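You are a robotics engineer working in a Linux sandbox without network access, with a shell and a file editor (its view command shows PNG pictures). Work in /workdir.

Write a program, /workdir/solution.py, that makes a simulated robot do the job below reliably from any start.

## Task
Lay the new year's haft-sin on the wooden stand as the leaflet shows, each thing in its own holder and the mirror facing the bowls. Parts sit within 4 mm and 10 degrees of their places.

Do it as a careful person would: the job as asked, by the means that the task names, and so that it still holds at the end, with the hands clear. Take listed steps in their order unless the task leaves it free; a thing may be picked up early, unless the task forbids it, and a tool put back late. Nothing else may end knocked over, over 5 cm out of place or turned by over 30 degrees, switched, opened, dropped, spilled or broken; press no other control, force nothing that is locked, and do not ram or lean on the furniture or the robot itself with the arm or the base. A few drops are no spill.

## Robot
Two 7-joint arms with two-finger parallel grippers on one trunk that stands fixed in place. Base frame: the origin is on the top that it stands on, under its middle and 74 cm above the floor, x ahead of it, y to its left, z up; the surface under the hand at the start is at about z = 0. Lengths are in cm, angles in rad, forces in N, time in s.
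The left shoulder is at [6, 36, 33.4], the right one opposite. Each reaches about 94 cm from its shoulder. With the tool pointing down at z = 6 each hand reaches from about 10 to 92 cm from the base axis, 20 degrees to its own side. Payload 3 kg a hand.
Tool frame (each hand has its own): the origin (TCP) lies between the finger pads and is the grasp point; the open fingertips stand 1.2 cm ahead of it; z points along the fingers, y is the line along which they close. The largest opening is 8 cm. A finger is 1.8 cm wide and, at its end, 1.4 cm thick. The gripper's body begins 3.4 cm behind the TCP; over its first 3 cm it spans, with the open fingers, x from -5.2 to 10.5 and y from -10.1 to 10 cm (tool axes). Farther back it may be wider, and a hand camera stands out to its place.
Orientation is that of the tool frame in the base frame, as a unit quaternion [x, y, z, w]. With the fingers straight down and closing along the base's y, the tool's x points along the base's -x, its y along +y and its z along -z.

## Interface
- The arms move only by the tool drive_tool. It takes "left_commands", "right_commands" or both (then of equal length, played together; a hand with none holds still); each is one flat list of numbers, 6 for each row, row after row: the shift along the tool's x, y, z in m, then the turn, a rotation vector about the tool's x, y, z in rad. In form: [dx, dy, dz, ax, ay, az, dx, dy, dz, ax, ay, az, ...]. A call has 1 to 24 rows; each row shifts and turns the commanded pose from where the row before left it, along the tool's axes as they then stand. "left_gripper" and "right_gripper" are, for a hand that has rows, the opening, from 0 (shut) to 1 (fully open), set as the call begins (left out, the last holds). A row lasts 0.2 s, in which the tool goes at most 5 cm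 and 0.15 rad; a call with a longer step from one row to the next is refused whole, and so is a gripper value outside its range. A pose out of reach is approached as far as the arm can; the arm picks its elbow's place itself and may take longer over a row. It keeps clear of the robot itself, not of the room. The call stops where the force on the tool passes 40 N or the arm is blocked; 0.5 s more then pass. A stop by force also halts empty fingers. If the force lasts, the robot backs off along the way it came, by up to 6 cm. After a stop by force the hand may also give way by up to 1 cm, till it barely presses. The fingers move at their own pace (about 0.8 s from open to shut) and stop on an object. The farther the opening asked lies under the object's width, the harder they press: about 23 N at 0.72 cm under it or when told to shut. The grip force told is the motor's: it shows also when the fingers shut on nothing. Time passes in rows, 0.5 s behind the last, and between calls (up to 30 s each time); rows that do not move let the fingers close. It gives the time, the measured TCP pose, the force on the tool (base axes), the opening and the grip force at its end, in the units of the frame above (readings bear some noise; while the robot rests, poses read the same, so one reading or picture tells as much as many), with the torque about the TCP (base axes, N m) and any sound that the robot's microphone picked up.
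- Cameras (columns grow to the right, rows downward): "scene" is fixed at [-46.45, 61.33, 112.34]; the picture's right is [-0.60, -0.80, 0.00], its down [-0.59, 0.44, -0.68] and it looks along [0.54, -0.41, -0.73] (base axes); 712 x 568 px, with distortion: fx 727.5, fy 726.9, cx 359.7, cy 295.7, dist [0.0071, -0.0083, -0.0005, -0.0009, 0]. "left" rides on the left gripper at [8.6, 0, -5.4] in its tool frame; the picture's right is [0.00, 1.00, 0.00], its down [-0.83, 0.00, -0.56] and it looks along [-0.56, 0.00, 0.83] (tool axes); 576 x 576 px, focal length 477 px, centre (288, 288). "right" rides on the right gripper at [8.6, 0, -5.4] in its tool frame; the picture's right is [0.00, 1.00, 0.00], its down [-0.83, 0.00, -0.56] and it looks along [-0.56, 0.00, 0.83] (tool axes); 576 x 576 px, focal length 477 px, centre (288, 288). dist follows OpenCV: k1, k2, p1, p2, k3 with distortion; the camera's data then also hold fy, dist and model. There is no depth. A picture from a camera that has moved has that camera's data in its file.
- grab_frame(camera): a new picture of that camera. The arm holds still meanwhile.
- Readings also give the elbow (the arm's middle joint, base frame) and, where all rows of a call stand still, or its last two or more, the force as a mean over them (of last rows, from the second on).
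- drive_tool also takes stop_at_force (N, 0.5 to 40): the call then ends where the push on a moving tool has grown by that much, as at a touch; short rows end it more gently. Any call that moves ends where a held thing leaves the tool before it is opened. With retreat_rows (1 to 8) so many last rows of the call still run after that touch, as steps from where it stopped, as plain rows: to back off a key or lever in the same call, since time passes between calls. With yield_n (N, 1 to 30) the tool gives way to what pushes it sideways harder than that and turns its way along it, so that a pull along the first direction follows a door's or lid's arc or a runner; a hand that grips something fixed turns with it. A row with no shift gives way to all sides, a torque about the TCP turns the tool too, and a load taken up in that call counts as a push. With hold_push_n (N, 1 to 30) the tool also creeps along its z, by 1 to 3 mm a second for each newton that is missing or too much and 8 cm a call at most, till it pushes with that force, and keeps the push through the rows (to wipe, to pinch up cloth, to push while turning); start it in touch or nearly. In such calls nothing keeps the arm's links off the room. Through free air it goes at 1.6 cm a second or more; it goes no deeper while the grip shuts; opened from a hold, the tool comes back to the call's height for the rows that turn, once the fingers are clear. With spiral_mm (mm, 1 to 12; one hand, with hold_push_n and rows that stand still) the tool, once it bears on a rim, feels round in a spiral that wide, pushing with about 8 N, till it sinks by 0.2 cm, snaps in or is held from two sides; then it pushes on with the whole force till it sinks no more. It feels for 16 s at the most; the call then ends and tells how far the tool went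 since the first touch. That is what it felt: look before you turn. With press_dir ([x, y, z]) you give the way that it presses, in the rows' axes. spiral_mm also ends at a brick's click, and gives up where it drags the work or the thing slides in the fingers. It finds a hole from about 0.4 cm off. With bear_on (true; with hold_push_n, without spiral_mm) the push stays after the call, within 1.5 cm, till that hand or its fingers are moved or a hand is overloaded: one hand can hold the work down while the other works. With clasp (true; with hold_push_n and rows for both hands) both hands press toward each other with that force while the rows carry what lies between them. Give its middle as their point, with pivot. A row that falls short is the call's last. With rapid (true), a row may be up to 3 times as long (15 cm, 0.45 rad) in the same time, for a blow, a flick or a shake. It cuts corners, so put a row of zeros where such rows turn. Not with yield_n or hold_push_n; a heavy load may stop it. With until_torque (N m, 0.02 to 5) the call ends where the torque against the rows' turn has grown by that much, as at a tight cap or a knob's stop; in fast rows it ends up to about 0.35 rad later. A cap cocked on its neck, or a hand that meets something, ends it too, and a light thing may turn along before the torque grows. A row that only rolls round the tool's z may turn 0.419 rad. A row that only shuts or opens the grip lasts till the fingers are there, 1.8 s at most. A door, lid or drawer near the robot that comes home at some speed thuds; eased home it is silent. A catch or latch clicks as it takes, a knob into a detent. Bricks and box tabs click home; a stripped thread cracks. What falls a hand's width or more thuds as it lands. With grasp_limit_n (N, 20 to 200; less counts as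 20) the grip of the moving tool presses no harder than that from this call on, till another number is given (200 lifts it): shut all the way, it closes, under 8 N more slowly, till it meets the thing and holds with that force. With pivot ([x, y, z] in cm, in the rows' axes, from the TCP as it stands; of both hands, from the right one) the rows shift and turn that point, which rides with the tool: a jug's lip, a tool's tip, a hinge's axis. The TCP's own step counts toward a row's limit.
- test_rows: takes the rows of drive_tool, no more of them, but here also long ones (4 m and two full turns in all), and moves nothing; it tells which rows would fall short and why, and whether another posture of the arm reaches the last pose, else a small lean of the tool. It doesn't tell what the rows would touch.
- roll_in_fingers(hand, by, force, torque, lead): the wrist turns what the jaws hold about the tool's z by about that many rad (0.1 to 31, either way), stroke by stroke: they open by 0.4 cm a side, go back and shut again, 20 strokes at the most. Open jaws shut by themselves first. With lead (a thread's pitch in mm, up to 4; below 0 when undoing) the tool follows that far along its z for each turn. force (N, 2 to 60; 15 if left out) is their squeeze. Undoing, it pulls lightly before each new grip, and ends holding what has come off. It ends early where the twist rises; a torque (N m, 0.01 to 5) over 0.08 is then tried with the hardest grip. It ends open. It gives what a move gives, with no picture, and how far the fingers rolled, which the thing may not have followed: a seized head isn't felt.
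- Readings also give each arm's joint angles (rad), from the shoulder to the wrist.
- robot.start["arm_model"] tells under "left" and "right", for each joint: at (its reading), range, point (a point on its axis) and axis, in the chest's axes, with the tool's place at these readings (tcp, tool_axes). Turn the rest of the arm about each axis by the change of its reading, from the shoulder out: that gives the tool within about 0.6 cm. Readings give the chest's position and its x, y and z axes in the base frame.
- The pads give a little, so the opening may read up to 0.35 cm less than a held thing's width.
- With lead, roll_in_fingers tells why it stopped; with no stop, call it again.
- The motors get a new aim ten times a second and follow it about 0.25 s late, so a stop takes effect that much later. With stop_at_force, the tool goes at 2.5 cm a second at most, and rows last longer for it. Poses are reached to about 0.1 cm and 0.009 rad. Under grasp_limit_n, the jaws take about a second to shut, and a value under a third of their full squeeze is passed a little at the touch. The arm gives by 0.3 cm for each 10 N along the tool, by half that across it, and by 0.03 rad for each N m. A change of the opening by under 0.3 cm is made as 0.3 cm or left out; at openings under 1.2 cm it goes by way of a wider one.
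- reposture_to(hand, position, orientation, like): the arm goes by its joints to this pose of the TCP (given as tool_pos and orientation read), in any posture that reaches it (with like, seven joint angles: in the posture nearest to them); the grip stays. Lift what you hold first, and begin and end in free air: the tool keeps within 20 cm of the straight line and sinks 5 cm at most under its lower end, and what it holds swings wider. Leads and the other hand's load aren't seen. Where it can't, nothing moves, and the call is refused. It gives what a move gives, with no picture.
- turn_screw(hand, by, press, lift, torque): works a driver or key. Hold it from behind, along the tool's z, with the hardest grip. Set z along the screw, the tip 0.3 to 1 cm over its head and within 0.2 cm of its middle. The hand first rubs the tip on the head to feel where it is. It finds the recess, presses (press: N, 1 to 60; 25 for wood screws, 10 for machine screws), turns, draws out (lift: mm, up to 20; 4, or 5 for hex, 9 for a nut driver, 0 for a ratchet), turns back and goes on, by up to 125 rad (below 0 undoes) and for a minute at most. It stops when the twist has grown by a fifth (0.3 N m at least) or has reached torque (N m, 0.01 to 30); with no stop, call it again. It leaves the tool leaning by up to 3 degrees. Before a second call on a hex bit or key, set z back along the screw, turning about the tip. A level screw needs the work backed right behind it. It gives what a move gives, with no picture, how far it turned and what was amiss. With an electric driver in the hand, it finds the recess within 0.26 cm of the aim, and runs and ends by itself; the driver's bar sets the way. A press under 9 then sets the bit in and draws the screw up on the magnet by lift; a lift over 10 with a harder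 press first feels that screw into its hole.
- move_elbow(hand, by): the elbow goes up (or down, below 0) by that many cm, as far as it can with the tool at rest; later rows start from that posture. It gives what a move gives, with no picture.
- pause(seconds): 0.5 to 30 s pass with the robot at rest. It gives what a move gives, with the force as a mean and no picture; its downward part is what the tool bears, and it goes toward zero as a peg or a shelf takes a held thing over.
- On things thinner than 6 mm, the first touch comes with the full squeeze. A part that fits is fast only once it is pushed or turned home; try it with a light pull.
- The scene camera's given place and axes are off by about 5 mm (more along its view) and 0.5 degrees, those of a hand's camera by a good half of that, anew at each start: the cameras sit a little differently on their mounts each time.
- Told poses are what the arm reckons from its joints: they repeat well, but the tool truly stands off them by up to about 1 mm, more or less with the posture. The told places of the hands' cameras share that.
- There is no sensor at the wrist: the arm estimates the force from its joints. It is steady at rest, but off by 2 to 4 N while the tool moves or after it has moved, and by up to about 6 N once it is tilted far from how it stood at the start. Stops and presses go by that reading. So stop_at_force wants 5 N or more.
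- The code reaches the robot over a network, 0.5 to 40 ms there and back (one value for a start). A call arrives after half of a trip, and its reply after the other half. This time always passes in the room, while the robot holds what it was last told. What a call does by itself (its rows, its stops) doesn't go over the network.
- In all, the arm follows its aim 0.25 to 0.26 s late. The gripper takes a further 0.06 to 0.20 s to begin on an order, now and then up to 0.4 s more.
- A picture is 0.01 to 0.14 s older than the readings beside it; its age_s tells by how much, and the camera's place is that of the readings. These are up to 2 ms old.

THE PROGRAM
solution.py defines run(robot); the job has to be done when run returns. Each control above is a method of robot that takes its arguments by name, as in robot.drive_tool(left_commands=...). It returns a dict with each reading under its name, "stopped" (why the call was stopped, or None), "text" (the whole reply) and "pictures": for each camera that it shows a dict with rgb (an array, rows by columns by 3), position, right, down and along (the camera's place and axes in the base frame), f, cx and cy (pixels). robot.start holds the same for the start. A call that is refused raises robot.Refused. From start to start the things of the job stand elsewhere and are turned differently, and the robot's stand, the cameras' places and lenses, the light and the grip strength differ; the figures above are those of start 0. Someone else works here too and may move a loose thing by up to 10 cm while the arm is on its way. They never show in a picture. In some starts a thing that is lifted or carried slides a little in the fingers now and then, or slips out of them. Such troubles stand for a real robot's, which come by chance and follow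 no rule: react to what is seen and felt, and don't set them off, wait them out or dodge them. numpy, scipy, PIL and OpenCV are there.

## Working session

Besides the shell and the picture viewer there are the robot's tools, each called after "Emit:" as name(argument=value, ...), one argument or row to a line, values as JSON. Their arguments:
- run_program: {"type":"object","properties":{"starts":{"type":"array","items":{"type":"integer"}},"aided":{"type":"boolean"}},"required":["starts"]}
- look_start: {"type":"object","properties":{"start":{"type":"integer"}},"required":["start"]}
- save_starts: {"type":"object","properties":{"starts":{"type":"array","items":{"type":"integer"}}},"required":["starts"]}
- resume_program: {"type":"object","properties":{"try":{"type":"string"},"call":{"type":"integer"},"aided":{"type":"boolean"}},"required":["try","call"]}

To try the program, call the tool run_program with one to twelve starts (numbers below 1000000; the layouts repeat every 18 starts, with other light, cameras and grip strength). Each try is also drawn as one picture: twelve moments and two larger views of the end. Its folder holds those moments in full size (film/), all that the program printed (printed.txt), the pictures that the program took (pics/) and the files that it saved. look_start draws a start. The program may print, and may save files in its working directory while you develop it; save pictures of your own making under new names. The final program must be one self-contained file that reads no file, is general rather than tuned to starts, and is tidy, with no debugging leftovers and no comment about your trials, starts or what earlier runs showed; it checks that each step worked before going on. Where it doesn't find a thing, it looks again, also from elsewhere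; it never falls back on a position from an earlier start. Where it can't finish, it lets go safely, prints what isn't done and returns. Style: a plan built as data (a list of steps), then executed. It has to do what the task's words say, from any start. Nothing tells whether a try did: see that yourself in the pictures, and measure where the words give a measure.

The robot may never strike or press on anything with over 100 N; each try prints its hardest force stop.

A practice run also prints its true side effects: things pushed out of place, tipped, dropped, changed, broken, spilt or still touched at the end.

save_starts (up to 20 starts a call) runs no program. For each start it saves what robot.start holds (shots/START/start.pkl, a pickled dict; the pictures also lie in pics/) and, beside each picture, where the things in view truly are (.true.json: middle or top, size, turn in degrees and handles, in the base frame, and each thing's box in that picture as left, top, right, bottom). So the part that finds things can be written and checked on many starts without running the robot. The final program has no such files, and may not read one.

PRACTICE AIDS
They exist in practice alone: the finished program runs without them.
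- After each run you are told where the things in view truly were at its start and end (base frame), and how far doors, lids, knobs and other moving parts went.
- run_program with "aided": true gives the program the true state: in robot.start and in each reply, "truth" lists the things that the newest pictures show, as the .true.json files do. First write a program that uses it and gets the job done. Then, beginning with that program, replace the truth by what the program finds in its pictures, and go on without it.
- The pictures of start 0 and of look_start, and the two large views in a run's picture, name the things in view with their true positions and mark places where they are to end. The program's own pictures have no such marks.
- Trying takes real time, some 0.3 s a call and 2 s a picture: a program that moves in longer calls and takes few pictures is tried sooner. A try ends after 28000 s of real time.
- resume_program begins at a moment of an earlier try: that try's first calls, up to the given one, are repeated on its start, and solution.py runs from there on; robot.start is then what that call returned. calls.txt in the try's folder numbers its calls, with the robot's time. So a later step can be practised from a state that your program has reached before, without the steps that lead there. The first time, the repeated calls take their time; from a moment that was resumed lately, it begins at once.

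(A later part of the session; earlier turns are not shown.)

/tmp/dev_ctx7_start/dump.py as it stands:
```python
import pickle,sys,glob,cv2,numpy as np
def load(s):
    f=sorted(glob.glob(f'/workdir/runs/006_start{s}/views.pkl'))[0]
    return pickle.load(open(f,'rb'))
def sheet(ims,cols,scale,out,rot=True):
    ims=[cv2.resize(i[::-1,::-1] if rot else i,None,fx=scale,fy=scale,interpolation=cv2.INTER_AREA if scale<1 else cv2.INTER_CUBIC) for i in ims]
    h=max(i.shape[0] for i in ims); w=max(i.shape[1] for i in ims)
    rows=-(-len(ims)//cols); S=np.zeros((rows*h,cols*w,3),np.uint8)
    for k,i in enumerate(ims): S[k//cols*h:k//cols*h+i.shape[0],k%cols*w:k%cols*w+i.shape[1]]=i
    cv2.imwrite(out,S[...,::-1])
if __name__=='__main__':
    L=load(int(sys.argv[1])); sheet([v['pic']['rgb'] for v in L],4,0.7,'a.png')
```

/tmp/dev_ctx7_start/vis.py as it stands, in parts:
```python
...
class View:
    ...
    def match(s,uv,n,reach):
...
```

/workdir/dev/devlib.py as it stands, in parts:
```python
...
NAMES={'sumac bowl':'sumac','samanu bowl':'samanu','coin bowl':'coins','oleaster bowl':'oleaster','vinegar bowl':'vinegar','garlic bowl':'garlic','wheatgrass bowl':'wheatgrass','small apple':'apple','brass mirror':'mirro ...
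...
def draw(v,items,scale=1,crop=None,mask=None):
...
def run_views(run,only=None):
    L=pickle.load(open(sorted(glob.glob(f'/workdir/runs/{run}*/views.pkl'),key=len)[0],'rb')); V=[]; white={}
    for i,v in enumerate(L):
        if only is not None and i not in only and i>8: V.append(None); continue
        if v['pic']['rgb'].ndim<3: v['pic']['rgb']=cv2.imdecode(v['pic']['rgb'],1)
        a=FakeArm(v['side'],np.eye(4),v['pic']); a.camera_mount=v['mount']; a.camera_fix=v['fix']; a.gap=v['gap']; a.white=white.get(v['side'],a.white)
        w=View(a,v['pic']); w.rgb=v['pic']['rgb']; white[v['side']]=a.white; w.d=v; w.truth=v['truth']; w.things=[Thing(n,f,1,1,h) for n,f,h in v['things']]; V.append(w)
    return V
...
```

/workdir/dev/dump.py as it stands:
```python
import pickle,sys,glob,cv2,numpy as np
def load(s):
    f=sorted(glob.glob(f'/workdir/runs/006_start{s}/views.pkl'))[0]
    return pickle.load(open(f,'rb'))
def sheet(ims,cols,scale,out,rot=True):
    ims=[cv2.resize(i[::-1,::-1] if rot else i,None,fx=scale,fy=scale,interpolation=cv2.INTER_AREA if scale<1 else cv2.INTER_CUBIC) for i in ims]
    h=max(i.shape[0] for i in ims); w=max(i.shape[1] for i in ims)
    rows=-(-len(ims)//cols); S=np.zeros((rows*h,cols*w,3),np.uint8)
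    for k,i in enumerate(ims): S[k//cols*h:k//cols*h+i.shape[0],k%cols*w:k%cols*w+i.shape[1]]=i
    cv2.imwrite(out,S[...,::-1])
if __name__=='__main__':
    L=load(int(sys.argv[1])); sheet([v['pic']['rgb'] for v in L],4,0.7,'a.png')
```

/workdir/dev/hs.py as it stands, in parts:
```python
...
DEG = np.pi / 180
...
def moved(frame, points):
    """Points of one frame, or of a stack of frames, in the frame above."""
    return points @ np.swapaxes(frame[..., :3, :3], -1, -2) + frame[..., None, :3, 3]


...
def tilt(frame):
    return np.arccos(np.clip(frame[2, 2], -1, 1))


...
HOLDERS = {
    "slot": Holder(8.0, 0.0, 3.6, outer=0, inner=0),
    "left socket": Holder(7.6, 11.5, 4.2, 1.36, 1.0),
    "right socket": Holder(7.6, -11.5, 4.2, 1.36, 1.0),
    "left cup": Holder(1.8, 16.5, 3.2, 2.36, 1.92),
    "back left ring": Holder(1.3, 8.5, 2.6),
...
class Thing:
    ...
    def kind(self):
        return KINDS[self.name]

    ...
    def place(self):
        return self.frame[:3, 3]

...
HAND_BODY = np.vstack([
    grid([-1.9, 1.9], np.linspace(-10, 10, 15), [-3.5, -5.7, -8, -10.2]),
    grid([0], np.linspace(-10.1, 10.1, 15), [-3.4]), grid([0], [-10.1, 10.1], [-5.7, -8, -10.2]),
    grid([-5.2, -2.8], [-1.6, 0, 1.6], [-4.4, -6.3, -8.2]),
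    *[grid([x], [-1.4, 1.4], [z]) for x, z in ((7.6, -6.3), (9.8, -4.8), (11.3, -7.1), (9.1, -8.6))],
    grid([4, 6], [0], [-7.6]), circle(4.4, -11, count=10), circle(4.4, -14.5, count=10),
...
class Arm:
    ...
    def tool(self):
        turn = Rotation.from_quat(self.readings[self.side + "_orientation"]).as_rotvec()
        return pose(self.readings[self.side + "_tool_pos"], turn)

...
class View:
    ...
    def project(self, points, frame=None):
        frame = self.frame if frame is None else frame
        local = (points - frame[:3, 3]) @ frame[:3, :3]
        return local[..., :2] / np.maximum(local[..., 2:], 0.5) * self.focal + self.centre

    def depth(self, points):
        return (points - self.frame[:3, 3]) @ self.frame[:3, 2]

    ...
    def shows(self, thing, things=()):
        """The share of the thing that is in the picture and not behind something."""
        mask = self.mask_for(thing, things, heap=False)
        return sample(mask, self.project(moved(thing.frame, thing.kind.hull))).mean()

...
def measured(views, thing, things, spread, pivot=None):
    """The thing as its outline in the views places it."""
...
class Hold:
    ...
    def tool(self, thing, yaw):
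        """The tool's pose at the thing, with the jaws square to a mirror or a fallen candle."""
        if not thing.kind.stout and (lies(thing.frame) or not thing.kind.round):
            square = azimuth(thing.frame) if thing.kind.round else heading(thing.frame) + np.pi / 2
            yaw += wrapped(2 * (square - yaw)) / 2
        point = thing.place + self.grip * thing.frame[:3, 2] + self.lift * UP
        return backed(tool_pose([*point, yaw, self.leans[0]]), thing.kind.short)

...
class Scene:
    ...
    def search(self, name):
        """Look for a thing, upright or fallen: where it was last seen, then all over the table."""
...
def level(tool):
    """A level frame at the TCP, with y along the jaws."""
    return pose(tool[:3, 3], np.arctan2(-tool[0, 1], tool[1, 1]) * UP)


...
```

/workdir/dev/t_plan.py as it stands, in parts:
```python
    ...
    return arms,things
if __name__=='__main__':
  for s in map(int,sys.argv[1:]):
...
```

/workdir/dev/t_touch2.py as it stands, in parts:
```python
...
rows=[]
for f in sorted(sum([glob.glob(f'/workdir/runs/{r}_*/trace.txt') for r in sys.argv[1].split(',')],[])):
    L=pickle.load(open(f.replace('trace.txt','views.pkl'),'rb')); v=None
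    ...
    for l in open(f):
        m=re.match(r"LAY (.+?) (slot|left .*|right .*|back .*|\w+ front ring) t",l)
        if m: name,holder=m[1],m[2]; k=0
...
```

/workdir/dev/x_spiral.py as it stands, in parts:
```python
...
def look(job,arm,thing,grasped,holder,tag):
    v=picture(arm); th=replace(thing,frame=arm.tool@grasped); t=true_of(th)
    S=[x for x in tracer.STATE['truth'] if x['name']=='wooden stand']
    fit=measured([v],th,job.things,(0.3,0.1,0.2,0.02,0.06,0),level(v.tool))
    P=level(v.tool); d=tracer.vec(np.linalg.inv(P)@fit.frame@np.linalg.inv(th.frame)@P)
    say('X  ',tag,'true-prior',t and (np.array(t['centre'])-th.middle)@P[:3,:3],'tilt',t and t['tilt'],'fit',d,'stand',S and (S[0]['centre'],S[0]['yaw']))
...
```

```bash
cd /workdir/runs && grep -v "changed by as much\|it sank" 026_start12/trace.txt | grep -B3 -A3 "stopped drive\|stopped repo" | cut -c1-200 | head -20; python3 - <<'E'
import re
for l in open('026_start15/trace.txt'):
    f=lambda s:' '.join(s.split())
    if m:=re.match(r'X    touch \[(.+?)\].* at \[(.+?)\] F',l): print('t(%s)'%f(m[2]),end=' ')
    elif m:=re.match(r'X    spiral (\d) at \[(.+?)\] t \S+ stopped (\S+)',l): print('S%s(%s)%s'%(m[1],f(m[2]),'' if m[3]=='stopped' else 'NONE'),end=' ')
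    elif m:=re.match(r'X   (.+?) true-prior (.+?) tilt (\S+) fit .* stand (.*)',l): print('|',f(m[2]),'T',m[3],f(m[4])[:14])
    elif re.match(r'X \w|  TROUBLE|  sits|   DROP',l): print(f(l)[:130])
E
```

```text
X garlic lean -36 force 39.7
| [0.07 0.01 0.03] T 0 ([33.2, -10.0,
t(0.18 0.02 -0.13) S3(0.05 0.07 -0.13)NONE | [ 0.06 -0.03 0.05] T 0 ([33.1, -10.0,
t(0.02 0.17 -0.16) S3(-0.13 -0.02 -0.09) | [ 0.07 -0.04 0.01] T 2 ([33.1, -10.0,
t(-0.2 -0.05 0.45) S6(-0.11 -0.01 -0.11) | [0.09 0.08 0.03] T 2 ([33.1, -10.0,
t(0.03 -0.14 0.46) S6(0.01 -0.04 -0.13) | [0.03 0.03 0.05] T 1 ([33.1, -10.0,
sits True garlic off [-0.04 -0.09 0. ] tilt 0.8 q1.00
X wheatgrass lean -58 force 39.4
| [-0.02 0. 0.01] T 4 ([33.1, -10.0,
t(-0.06 -0.03 0.52) | [ 0.03 -0.07 0.02] T 4 ([33.1, -10.0,
t(0.11 0.06 0.59) t(0.08 0.12 0.59) t(-0.19 0.04 0.53) t(-0.25 -0.12 0.29) t(-0.19 -0.15 0.32) t(0.07 -0.09 0.53) | [0.09 0.02 0.02] T 4 ([33.1, -10.0,
t(0.21 0.16 0.62) t(-0.04 0.2 0.62) t(-0.23 0.13 0.6) t(-0.29 -0.09 0.41) t(-0.12 -0.25 0.37) t(0.26 -0.11 0.55) | [ 0.02 -0.06 -0.05] T 5 ([33.1, -10.0,
sits True wheatgrass off [-0.01 -0.06 0. ] tilt 0.8 q0.99
X sumac lean -48 force 39.6
| [-0.01 -0.02 0.03] T 0 ([33.1, -10.0,
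t(0.32 -0.05 0.65) S3(-0. 0.06 -0.07) | [-0.02 0.01 0.09] T 0 ([33.1, -10.0,
t(0.02 0.3 0.61) S3(-0.1 0.13 -0.05) | [0.06 0.04 0.07] T 0 ([33.1, -10.0,
t(-0.18 -0.03 0.43) S6(-0.3 0.01 -0.06) | [0.04 0.08 0.08] T 1 ([33.0, -9.9, 
t(0.01 -0.33 0.63) S6(-0.14 -0.03 -0.05) | [0.04 0.07 0.07] T 0 ([33.0, -9.9, 
sits True sumac off [-0.14 0.08 0. ] tilt 2.2 q1.00
DROP at [39.07, -57.67, 9.44]
TROUBLE the right hand did not arrive: stopped in row 5 (right hand): the held thing left the tool; the commanded pose is now the 
```

```bash
cd /workdir/dev
cat > t_hand2.py <<'E'
from devlib import *
import re
def cases(runs,want=lambda n:True):
  for f in sorted(sum([glob.glob(f'/workdir/runs/{r}_*/trace.txt') for r in runs.split(',')],[])):
    run=f.split('/')[3]; C=[]
    for l in open(f):
        m=re.match(r"LAY (.+?) (slot|left .*|right .*|back .*|\w+ front ring) t",l)
        if m: name,holder=m[1],m[2]
        m=re.match(r"   v\[(.+?)\] sight_in_hand",l)
        if m:
            c=(name,holder,[int(x) for x in m[1].split(',')])
            if c not in C and want(name): C.append(c)
    V=run_views(run,only={i for c in C for i in c[2]})
    S=[t for w in V[:9] for t in w.truth if t['name']=='wooden stand'][0]['centre']
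    for name,holder,ids in C:
        own,views=V[ids[0]],[V[i] for i in ids[1:]]; h=HOLDERS[holder]
        def st(v): return [x for x in v.d['fits'] if x[1]=='stand'][-1]
        own_stand=st(own)[3]
        for v in views:
            v.screens+=[p for p in (*own.screens,moved(own.tool,HAND_BODY)) if v.depth(p).min()<v.depth(own.tool[:3,3])]
            v.told=own_stand@np.linalg.inv(st(v)[3])@v.told
        prior=[x for x in own.d['fits'] if x[1]==name][0][2]
        th=min((t for t in own.things if t.name==name),key=lambda t:np.linalg.norm(t.place-prior[:3,3])); th.frame=prior
        tr=[t for t in own.truth if NAMES.get(t['name'])==name]
        if not tr: continue
        gt=np.array([S[0]+h.x,S[1]+h.y,1.8]); t=min(tr,key=lambda t:np.linalg.norm(np.array(t['centre'])-gt)); R=level(own.tool)[:3,:3]
        ge=moved(own_stand,np.array([[h.x,h.y,1.8]]))[0]
        err=lambda x,t=t,R=R,d=ge-gt:(x.middle-np.array(t['centre'])-d)@R
        yield run[1:].replace('_start','s'),th,own,views,err,t
if __name__=='__main__':
  out=[]
  models=eval(sys.argv[3])
  for run,th,own,views,err,t in cases(sys.argv[1],lambda n:re.search(sys.argv[2],n)):
    fits=[measured([own,*views],th,own.things,s,level(own.tool)) for s in models]
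    out.append(dict(run=run,name=th.name,n=len(views),lean=np.arcsin(-own.tool[2,0])/DEG,pri=err(th),T=t['tilt'],fits=[(err(f),tilt(f.frame)/DEG,f.agreed,(f.middle-th.middle)@level(own.tool)[:3,:3]) for f in fits]))
  pickle.dump(out,open(sys.argv[4],'wb'))
E
export OMP_NUM_THREADS=1 OPENBLAS_NUM_THREADS=1
M="[(0.3,0.1,0,0,0,0),(0.3,0.1,0,0,0.06,0),(0.3,0.1,0.2,0.02,0.06,0),(0.6,0.1,0.6,0,0,0),(0.6,0.15,0.6,0.04,0.15,0)]"
(python t_hand2.py 024 "sum|sam|coi|ole|vin|gar|whe|app|egg" "$M" h1.pkl & python t_hand2.py 025 "sum|sam|coi|ole|vin|gar|whe|app|egg" "$M" h2.pkl; wait)
cat > t_hand3.py <<'E'
import pickle,numpy as np,re,sys
np.set_printoptions(precision=2,suppress=True,linewidth=200)
R=pickle.load(open('h1.pkl','rb'))+pickle.load(open('h2.pkl','rb'))
for pat in sys.argv[1].split(','):
  for n in (0,1):
    Q=[r for r in R if re.search(pat,r['name']) and (r['n']>0)==n]
    if not Q: continue
    print(pat,'watched',n,len(Q),'prior rms',np.sqrt(np.mean([r['pri']**2 for r in Q],0)))
    for m in range(len(Q[0]['fits'])):
        E=np.array([r['fits'][m][0] for r in Q]); print('  model',m,'mean',E.mean(0),'rms',np.sqrt((E**2).mean(0)),'max',abs(E).max(0),'tilt rms %.1f'%np.sqrt(np.mean([(r['fits'][m][1]-r['T'])**2 for r in Q])),'gain',np.percentile([r['fits'][m][2]-r['fits'][0][2] for r in Q],[50,90,100]))
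E
python t_hand3.py "sum|sam|coi|ole|vin|gar,whe,app,egg"
```

```text
sum|sam|coi|ole|vin|gar watched 0 54 prior rms [0.12 0.04 0.08]
  model 0 mean [ 0.06 -0.01  0.01] rms [0.1  0.05 0.08] max [0.29 0.17 0.42] tilt rms 1.7 gain [0. 0. 0.]
  model 1 mean [ 0.06 -0.    0.01] rms [0.1  0.05 0.08] max [0.3  0.17 0.42] tilt rms 1.4 gain [0.02 0.15 0.33]
  model 2 mean [ 0.03 -0.    0.02] rms [0.1  0.05 0.11] max [0.27 0.16 0.31] tilt rms 1.6 gain [0.07 0.25 0.35]
  model 3 mean [ 0.05 -0.   -0.14] rms [0.13 0.05 0.36] max [0.48 0.18 1.  ] tilt rms 1.7 gain [0.01 0.2  0.28]
  model 4 mean [ 0.1   0.   -0.16] rms [0.19 0.05 0.34] max [0.75 0.14 0.9 ] tilt rms 4.3 gain [0.03 0.24 0.34]
sum|sam|coi|ole|vin|gar watched 1 16 prior rms [0.15 0.05 0.15]
  model 0 mean [ 0.09 -0.01  0.05] rms [0.13 0.06 0.15] max [0.29 0.11 0.47] tilt rms 2.7 gain [0. 0. 0.]
  model 1 mean [ 0.08 -0.01  0.05] rms [0.12 0.05 0.15] max [0.27 0.11 0.48] tilt rms 3.0 gain [0.02 0.1  0.14]
  model 2 mean [ 0.02 -0.    0.11] rms [0.08 0.05 0.16] max [0.19 0.11 0.35] tilt rms 3.3 gain [0.07 0.22 0.28]
  model 3 mean [ 0.  -0.   0.1] rms [0.1  0.06 0.22] max [0.2  0.11 0.49] tilt rms 2.7 gain [0.05 0.17 0.26]
  model 4 mean [-0.01 -0.    0.12] rms [0.1  0.06 0.21] max [0.19 0.11 0.33] tilt rms 2.9 gain [0.12 0.24 0.27]
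whe watched 0 4 prior rms [0.12 0.02 0.08]
  model 0 mean [-0.09 -0.    0.06] rms [0.12 0.02 0.08] max [0.22 0.03 0.15] tilt rms 0.4 gain [0. 0. 0.]
  model 1 mean [-0.09 -0.    0.06] rms [0.12 0.02 0.08] max [0.22 0.03 0.15] tilt rms 0.4 gain [0. 0. 0.]
  model 2 mean [-0.09 -0.    0.06] rms [0.12 0.02 0.08] max [0.22 0.03 0.15] tilt rms 0.4 gain [0. 0. 0.]
  model 3 mean [-0.09 -0.    0.06] rms [0.12 0.02 0.08] max [0.22 0.03 0.15] tilt rms 0.4 gain [0. 0. 0.]
  model 4 mean [-0.09 -0.    0.06] rms [0.12 0.02 0.08] max [0.22 0.03 0.15] tilt rms 0.4 gain [0. 0. 0.]
whe watched 1 30 prior rms [0.13 0.05 0.43]
  model 0 mean [-0.01 -0.02 -0.15] rms [0.25 0.07 0.43] max [0.46 0.16 0.74] tilt rms 1.2 gain [0. 0. 0.]
  model 1 mean [-0.02 -0.01 -0.16] rms [0.24 0.07 0.44] max [0.46 0.17 0.75] tilt rms 1.4 gain [0.01 0.05 0.18]
  model 2 mean [-0.01 -0.01 -0.14] rms [0.12 0.06 0.41] max [0.23 0.11 0.73] tilt rms 1.3 gain [0.02 0.29 0.38]
  model 3 mean [ 0.19 -0.02  0.02] rms [0.3  0.09 0.15] max [0.6  0.17 0.25] tilt rms 1.2 gain [0.16 0.59 0.69]
  model 4 mean [ 0.12 -0.01  0.05] rms [0.18 0.06 0.11] max [0.36 0.11 0.24] tilt rms 1.6 gain [0.17 0.65 0.69]
app watched 0 12 prior rms [0.15 0.04 0.05]
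  model 0 mean [ 0.01 -0.01 -0.02] rms [0.03 0.03 0.05] max [0.09 0.09 0.08] tilt rms 1.2 gain [0. 0. 0.]
  model 1 mean [ 0.01 -0.01 -0.02] rms [0.03 0.03 0.05] max [0.09 0.1  0.08] tilt rms 2.0 gain [0.02 0.08 0.13]
  model 2 mean [ 0.05 -0.01 -0.12] rms [0.08 0.03 0.16] max [0.2  0.09 0.27] tilt rms 1.5 gain [0.05 0.18 0.21]
  model 3 mean [ 0.11 -0.01 -0.2 ] rms [0.2  0.03 0.28] max [0.41 0.09 0.52] tilt rms 1.2 gain [0.05 0.21 0.23]
  model 4 mean [ 0.08 -0.01 -0.17] rms [0.17 0.03 0.27] max [0.35 0.09 0.45] tilt rms 2.9 gain [0.08 0.21 0.23]
egg watched 0 16 prior rms [0.07 0.03 0.06]
  model 0 mean [ 0.12 -0.03 -0.04] rms [0.15 0.08 0.06] max [0.33 0.18 0.16] tilt rms 1.2 gain [0. 0. 0.]
  model 1 mean [ 0.04 -0.02 -0.04] rms [0.08 0.06 0.06] max [0.23 0.15 0.16] tilt rms 1.7 gain [0.1  0.23 0.43]
  model 2 mean [ 0.05 -0.01 -0.05] rms [0.1  0.04 0.1 ] max [0.26 0.07 0.22] tilt rms 1.6 gain [0.2  0.4  0.48]
  model 3 mean [-0.02 -0.02  0.07] rms [0.1  0.07 0.13] max [0.27 0.19 0.27] tilt rms 1.2 gain [0.03 0.23 0.38]
  model 4 mean [ 0.07 -0.01 -0.11] rms [0.12 0.04 0.17] max [0.24 0.13 0.46] tilt rms 4.1 gain [0.16 0.46 0.52]
```

```bash
cd /workdir/dev && python - <<'E'
import pickle,numpy as np
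np.set_printoptions(precision=2,suppress=True,linewidth=200)
R=pickle.load(open('h1.pkl','rb'))+pickle.load(open('h2.pkl','rb'))
seen=set()
for r in R:
    if r['name']=='wheatgrass' and r['n'] and (r['run']!='24s7' or len(seen)<2 or r['pri'][2]>-.3 and len(seen)<4):
        if r['run']=='24s7': seen.add(len(seen))
        print(r['run'],'T',r['T'],'pri',r['pri'][[0,2]],*[f"m{m} {r['fits'][m][0][[0,2]]} t{r['fits'][m][1]:.1f} a{r['fits'][m][2]:.2f}" for m in (1,2,4)])
for lo,hi in ((-70,-30),(-30,-10),(-10,10),(10,50)):
    Q=[r for r in R if r['name'][:3] in 'sum sam coi ole vin gar' and not r['n'] and lo<r['lean']<hi and r['T']<3]
    p=np.array([r['pri'][0] for r in Q]); f=np.array([r['fits'][0][0][0] for r in Q]); g=np.array([r['fits'][1][0][0] for r in Q])
    print(lo,hi,len(Q),'prior %.2f %.2f'%(p.mean(),p.std()),'m0 %.2f %.2f'%(f.mean(),f.std()),'m1 %.2f %.2f'%(g.mean(),g.std()),'half %.2f %.2f'%(((p+f)/2).mean(),((p+f)/2).std()))
E
```

```text
24s7 T 3 pri [-0.06 -0.67] m1 [-0.09 -0.67] t0.8 a0.16 m2 [-0.08 -0.67] t0.9 a0.19 m4 [ 0.36 -0.11] t2.4 a0.74
24s7 T 4 pri [-0.12 -0.65] m1 [-0.1  -0.66] t2.1 a0.21 m2 [-0.11 -0.66] t2.3 a0.20 m4 [ 0.25 -0.06] t0.9 a0.84
24s7 T 2 pri [ 0.07 -0.08] m1 [ 0.43 -0.08] t0.6 a0.77 m2 [0.22 0.03] t1.0 a0.74 m4 [0.23 0.03] t1.1 a0.81
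24s7 T 2 pri [ 0.03 -0.14] m1 [ 0.46 -0.14] t0.9 a0.80 m2 [0.21 0.01] t0.5 a0.73 m4 [0.14 0.04] t0.6 a0.80
24s8 T 1 pri [-0.04 -0.03] m1 [ 0.21 -0.02] t0.9 a0.62 m2 [0.18 0.06] t1.8 a0.69 m4 [0.22 0.06] t2.9 a0.69
25s12 T 0 pri [-0.2  0. ] m1 [-0.2  0. ] t0.0 a0.00 m2 [-0.2  0. ] t0.0 a0.00 m4 [-0.2  0. ] t0.0 a0.00
25s13 T 0 pri [-0.09  0.01] m1 [0.12 0.  ] t0.4 a0.35 m2 [0.05 0.05] t0.7 a0.30 m4 [-0.03  0.07] t2.1 a0.30
25s13 T 5 pri [-0.07  0.12] m1 [0.04 0.12] t6.4 a0.50 m2 [-0.01  0.22] t6.5 a0.63 m4 [0.   0.18] t2.0 a0.46
25s14 T 0 pri [-0.01 -0.05] m1 [ 0.32 -0.05] t0.0 a0.20 m2 [0.14 0.1 ] t0.0 a0.35 m4 [0.06 0.13] t1.4 a0.35
25s14 T 1 pri [-0.09 -0.05] m1 [ 0.01 -0.05] t1.8 a0.56 m2 [0.23 0.06] t1.7 a0.85 m4 [-0.06  0.14] t1.1 a0.90
25s15 T 0 pri [-0.03 -0.  ] m1 [0.23 0.  ] t0.7 a0.54 m2 [0.09 0.16] t0.0 a0.86 m4 [0.09 0.2 ] t0.5 a0.71
25s15 T 1 pri [-0.   -0.08] m1 [ 0.26 -0.07] t1.6 a0.49 m2 [0.04 0.13] t0.4 a0.79 m4 [0.04 0.15] t0.0 a0.79
25s8 T 0 pri [-0.12  0.01] m1 [-0.01  0.  ] t1.0 a0.43 m2 [0.03 0.21] t1.0 a0.79 m4 [0.01 0.24] t1.2 a0.79
25s9 T 0 pri [-0.03  0.04] m1 [0.09 0.04] t0.2 a0.40 m2 [-0.03  0.12] t0.0 a0.35 m4 [-0.09  0.15] t0.0 a0.35
-70 -30 12 prior -0.06 0.06 m0 0.02 0.04 m1 0.03 0.05 half -0.02 0.05
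-30 -10 24 prior -0.03 0.07 m0 0.05 0.03 m1 0.03 0.03 half 0.01 0.05
-10 10 10 prior 0.06 0.06 m0 0.12 0.03 m1 0.11 0.03 half 0.09 0.04
10 50 5 prior 0.21 0.16 m0 0.18 0.10 m1 0.17 0.08 half 0.20 0.12
```

```bash
cd /workdir/dev && export OMP_NUM_THREADS=1 OPENBLAS_NUM_THREADS=1 && cat > t_g.py <<'E'
from t_hand2 import *
ims=[]
for run,th,own,views,err,t in cases('025',lambda n:n in('wheatgrass','vinegar','samanu')):
    lean=np.arcsin(-own.tool[2,0])/DEG
    if th.name=='wheatgrass' and run in('25s8','25s15','25s14') and views and len(ims)<9:
        v=views[0]; im=draw(v,[(th.frame,th.kind)],scale=4); u=(v.project(th.place+1.5*UP)+.5)*4
        ims.append(cv2.getRectSubPix(im,(576,576),(float(u[0]),float(u[1])))); print(run,th.name,err(th),len(ims))
    elif th.name!='wheatgrass' and abs(lean)<2 and not views and run in('25s12','25s14'):
        im=draw(own,[(th.frame,th.kind)],scale=2); ims.append(im[:576,288:864].copy()); print(run,th.name,err(th),len(ims))
sheet(ims[:6],3,1,'a.png')
E
python t_g.py
```

```text
25s12 samanu [ 0.14 -0.05  0.04] 1
25s14 wheatgrass [-0.01  0.02 -0.05] 2
25s14 wheatgrass [-0.09  0.02 -0.05] 3
25s14 vinegar [ 0.11 -0.03 -0.06] 4
25s15 wheatgrass [-0.03  0.02 -0.  ] 5
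25s15 wheatgrass [-0.    0.01 -0.08] 6
25s8 wheatgrass [-0.12  0.04  0.01] 7
```

View /workdir/dev/a.png

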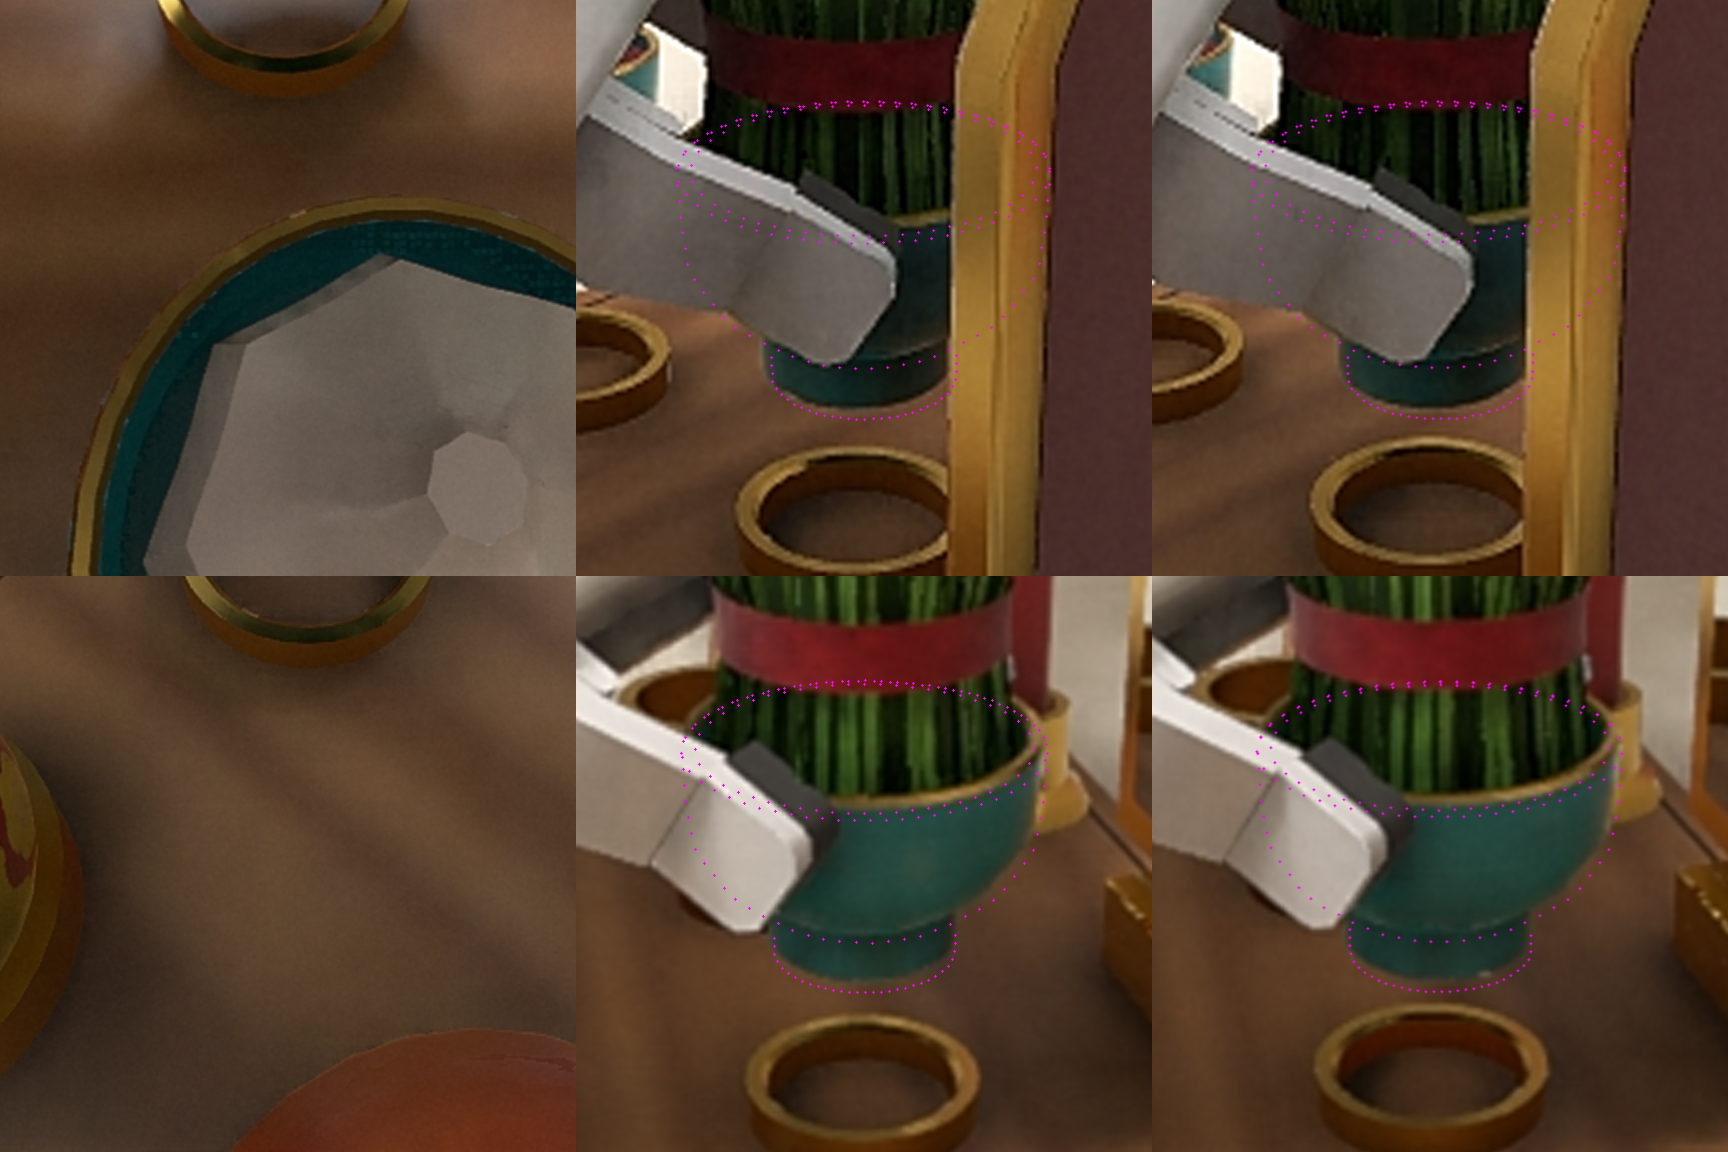

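```bash
cd /workdir/dev && export OMP_NUM_THREADS=1 OPENBLAS_NUM_THREADS=1 && cat > t_g.py <<'E'
from t_hand2 import *
ims=[]
for run,th,own,views,err,t in cases('025',lambda n:n in('wheatgrass',)):
    if run in('25s8','25s15','25s9') and views and len(ims)<3:
        S=[x for x in own.d['fits'] if x[1]=='stand'][-1]; W=[x for x in views[0].d['fits'] if x[1]=='stand'][-1]
        v=views[0]; im=draw(v,[(th.frame,th.kind),(S[3],KINDS['stand'])],scale=3); u=(v.project(th.place-.5*UP)+.5)*3
        ims.append(cv2.getRectSubPix(im,(576,576),(float(u[0]),float(u[1])))); print(run,th.name,th.place,t['centre'],t['foot_top_z'],'own',vec(S[2]),vec(S[3]),'watcher',vec(W[2]),vec(W[3]),'gap',own.d['gap'])
sheet(ims[:6],3,1,'a.png')
E
python t_g.py
```

```text
25s15 wheatgrass [ 34.21 -10.24   5.13] [34.2, -10.1, 9.5] [5.1, 13.9] own [ 33.21 -10.1    0.     0.     0.    -0.18] [ 33.21 -10.09   0.03  -0.    -0.    -0.16] watcher [ 33.21 -10.05   0.     0.     0.    -0.13] [ 33.23 -10.04  -0.03  -0.     0.    -0.16] gap 5.46
25s15 wheatgrass [ 34.3  -10.35   4.96] [34.3, -10.2, 9.4] [4.9, 13.8] own [ 33.21 -10.1    0.     0.     0.    -0.18] [ 33.21 -10.08   0.04  -0.    -0.    -0.15] watcher [ 33.21 -10.05   0.     0.     0.    -0.13] [ 33.23 -10.04  -0.03   0.    -0.    -0.14] gap 5.46
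25s8 wheatgrass [ 34.25 -20.07   5.09] [34.2, -20.0, 9.5] [5.0, 13.9] own [ 33.24 -20.04   0.     0.     0.     0.06] [ 33.19 -19.99  -0.02   0.     0.     0.1 ] watcher [ 33.23 -19.98   0.     0.     0.     0.05] [ 33.2  -19.97  -0.05  -0.    -0.     0.06] gap 5.48
```

View /workdir/dev/a.png

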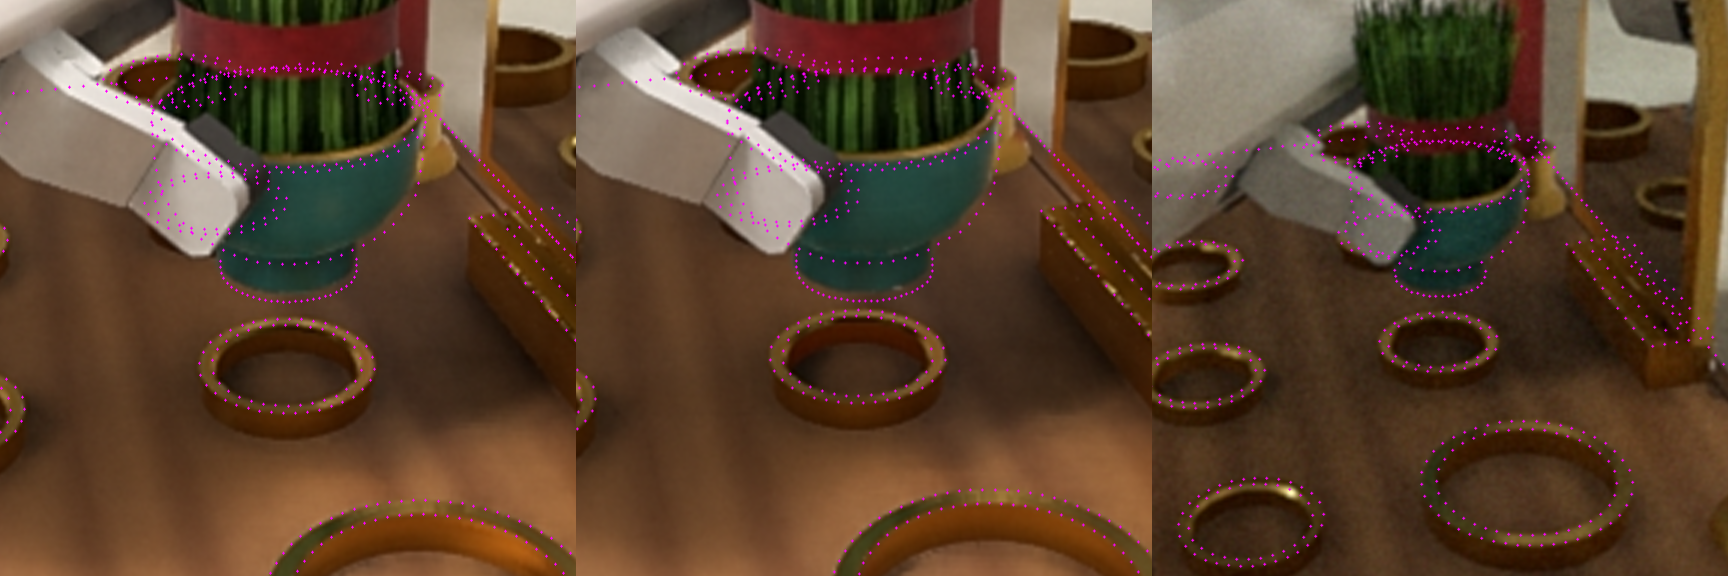

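```bash
cd /workdir/dev && export OMP_NUM_THREADS=1 OPENBLAS_NUM_THREADS=1 && cat > t_zfit.py <<'E'
# free-z fits of resting things in the final inspection views (on the stand) and in the survey views (on the table)
from devlib import *
import re,collections
Z=collections.defaultdict(list)
for run in sys.argv[1:]:
    T=open(f'/workdir/runs/{run}/trace.txt').read(); last=T.split('LAY inspect')[-1]
    ids=sorted({int(i) for m in re.findall(r'v\[([\d, ]+)\] sits',last)[:13] for i in m.split(',')})[:4]
    V=run_views(run,only=set(ids)|set(range(17))); A=[V[i] for i in ids]; things=A[0].things
    stand=[t for t in things if t.name=='stand'][0]
    fix={v.arm.side:v.arm.camera_fix for v in A+[V[16],V[15],V[8]][::-1] if v}
    fix={s:[w for w in V if w and w.arm.side==s][-1].arm.camera_fix for s in('left','right')}
    Z['stand'].append(measured(A,stand,things,(.2,.2,.3,0,0,0.01)).place[2])
    for th in things:
        vs=[v for v in A if v.shows(th,things)>.6]
        if th.holder and len(vs)>2:
            f=measured(vs,th,things,(.2,.2,.3,0,0,0)); Z[th.name+' on stand'].append(f.place[2]-1.8)
    S=V[:16]
    for v in S: v.arm.camera_fix=fix[v.arm.side]
    for th in V[16].things:
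        vs=[v for v in S if th.kind.grip and v.shows(th,V[16].things)>.9 and v.depth(th.middle)<60]
        if len(vs)>2 and th.place[2]<.1:
            f=measured(vs,th,V[16].things,(.2,.2,.3,0,0,0)); Z[th.name+' on table'].append(f.place[2])
for k in sorted(Z,key=lambda k:k[-5:]): print(k,np.array(Z[k]))
E
python t_zfit.py 025_start9 025_start12 025_start13 025_start14 024_start0 024_start7 024_start10 024_start11
```

```text
stand [-0.01  0.02  0.01 -0.02  0.02  0.02 -0.   -0.01]
mirror on stand [-0.09 -0.12 -0.12 -0.06 -0.07 -0.06 -0.06 -0.05]
sumac on stand [ 0.01  0.18 -0.    0.16  0.03  0.06  0.06  0.14]
samanu on stand [ 0.07  0.19 -0.02  0.13  0.1   0.12  0.14  0.17]
vinegar on stand [0.03 0.15 0.04 0.07 0.12 0.13 0.09 0.19]
garlic on stand [0.09 0.16 0.05 0.17 0.08 0.16 0.15 0.21]
apple on stand [-0.1  -0.   -0.06 -0.04 -0.05 -0.08 -0.06 -0.02]
candle on stand [-0.15 -0.1  -0.1  -0.11 -0.02 -0.02 -0.08 -0.08 -0.09 -0.11 -0.13 -0.06 -0.16 -0.13 -0.11 -0.2 ]
oleaster on stand [0.1  0.18 0.01 0.15 0.19 0.17 0.13 0.25]
wheatgrass on stand [0.08 0.22 0.13 0.2  0.2  0.15 0.15 0.26]
coins on stand [0.07 0.23 0.05 0.16 0.15 0.2  0.17 0.18]
yellow egg on stand [0.03 0.11 0.05 0.07 0.08 0.14 0.06 0.15]
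blue egg on stand [-0.09  0.08  0.06  0.11  0.02 -0.    0.01  0.13]
sumac on table [0.05 0.11 0.04 0.03 0.24 0.05 0.19]
samanu on table [ 0.08 -0.11 -0.01]
vinegar on table [-0.17 -0.1   0.02  0.08 -0.14 -0.07]
garlic on table [-0.05  0.16  0.06  0.16 -0.04]
oleaster on table [-0.25  0.22  0.04  0.16 -0.32  0.12]
coins on table [ 0.13  0.07 -0.17  0.19  0.07]
blue egg on table [-0.06  0.08 -0.01  0.01 -0.17  0.07]
wheatgrass on table [0.28 0.05 0.   0.18 0.29]
apple on table [-0.12 -0.04 -0.15]
yellow egg on table [ 0.07 -0.05  0.01  0.07]
```

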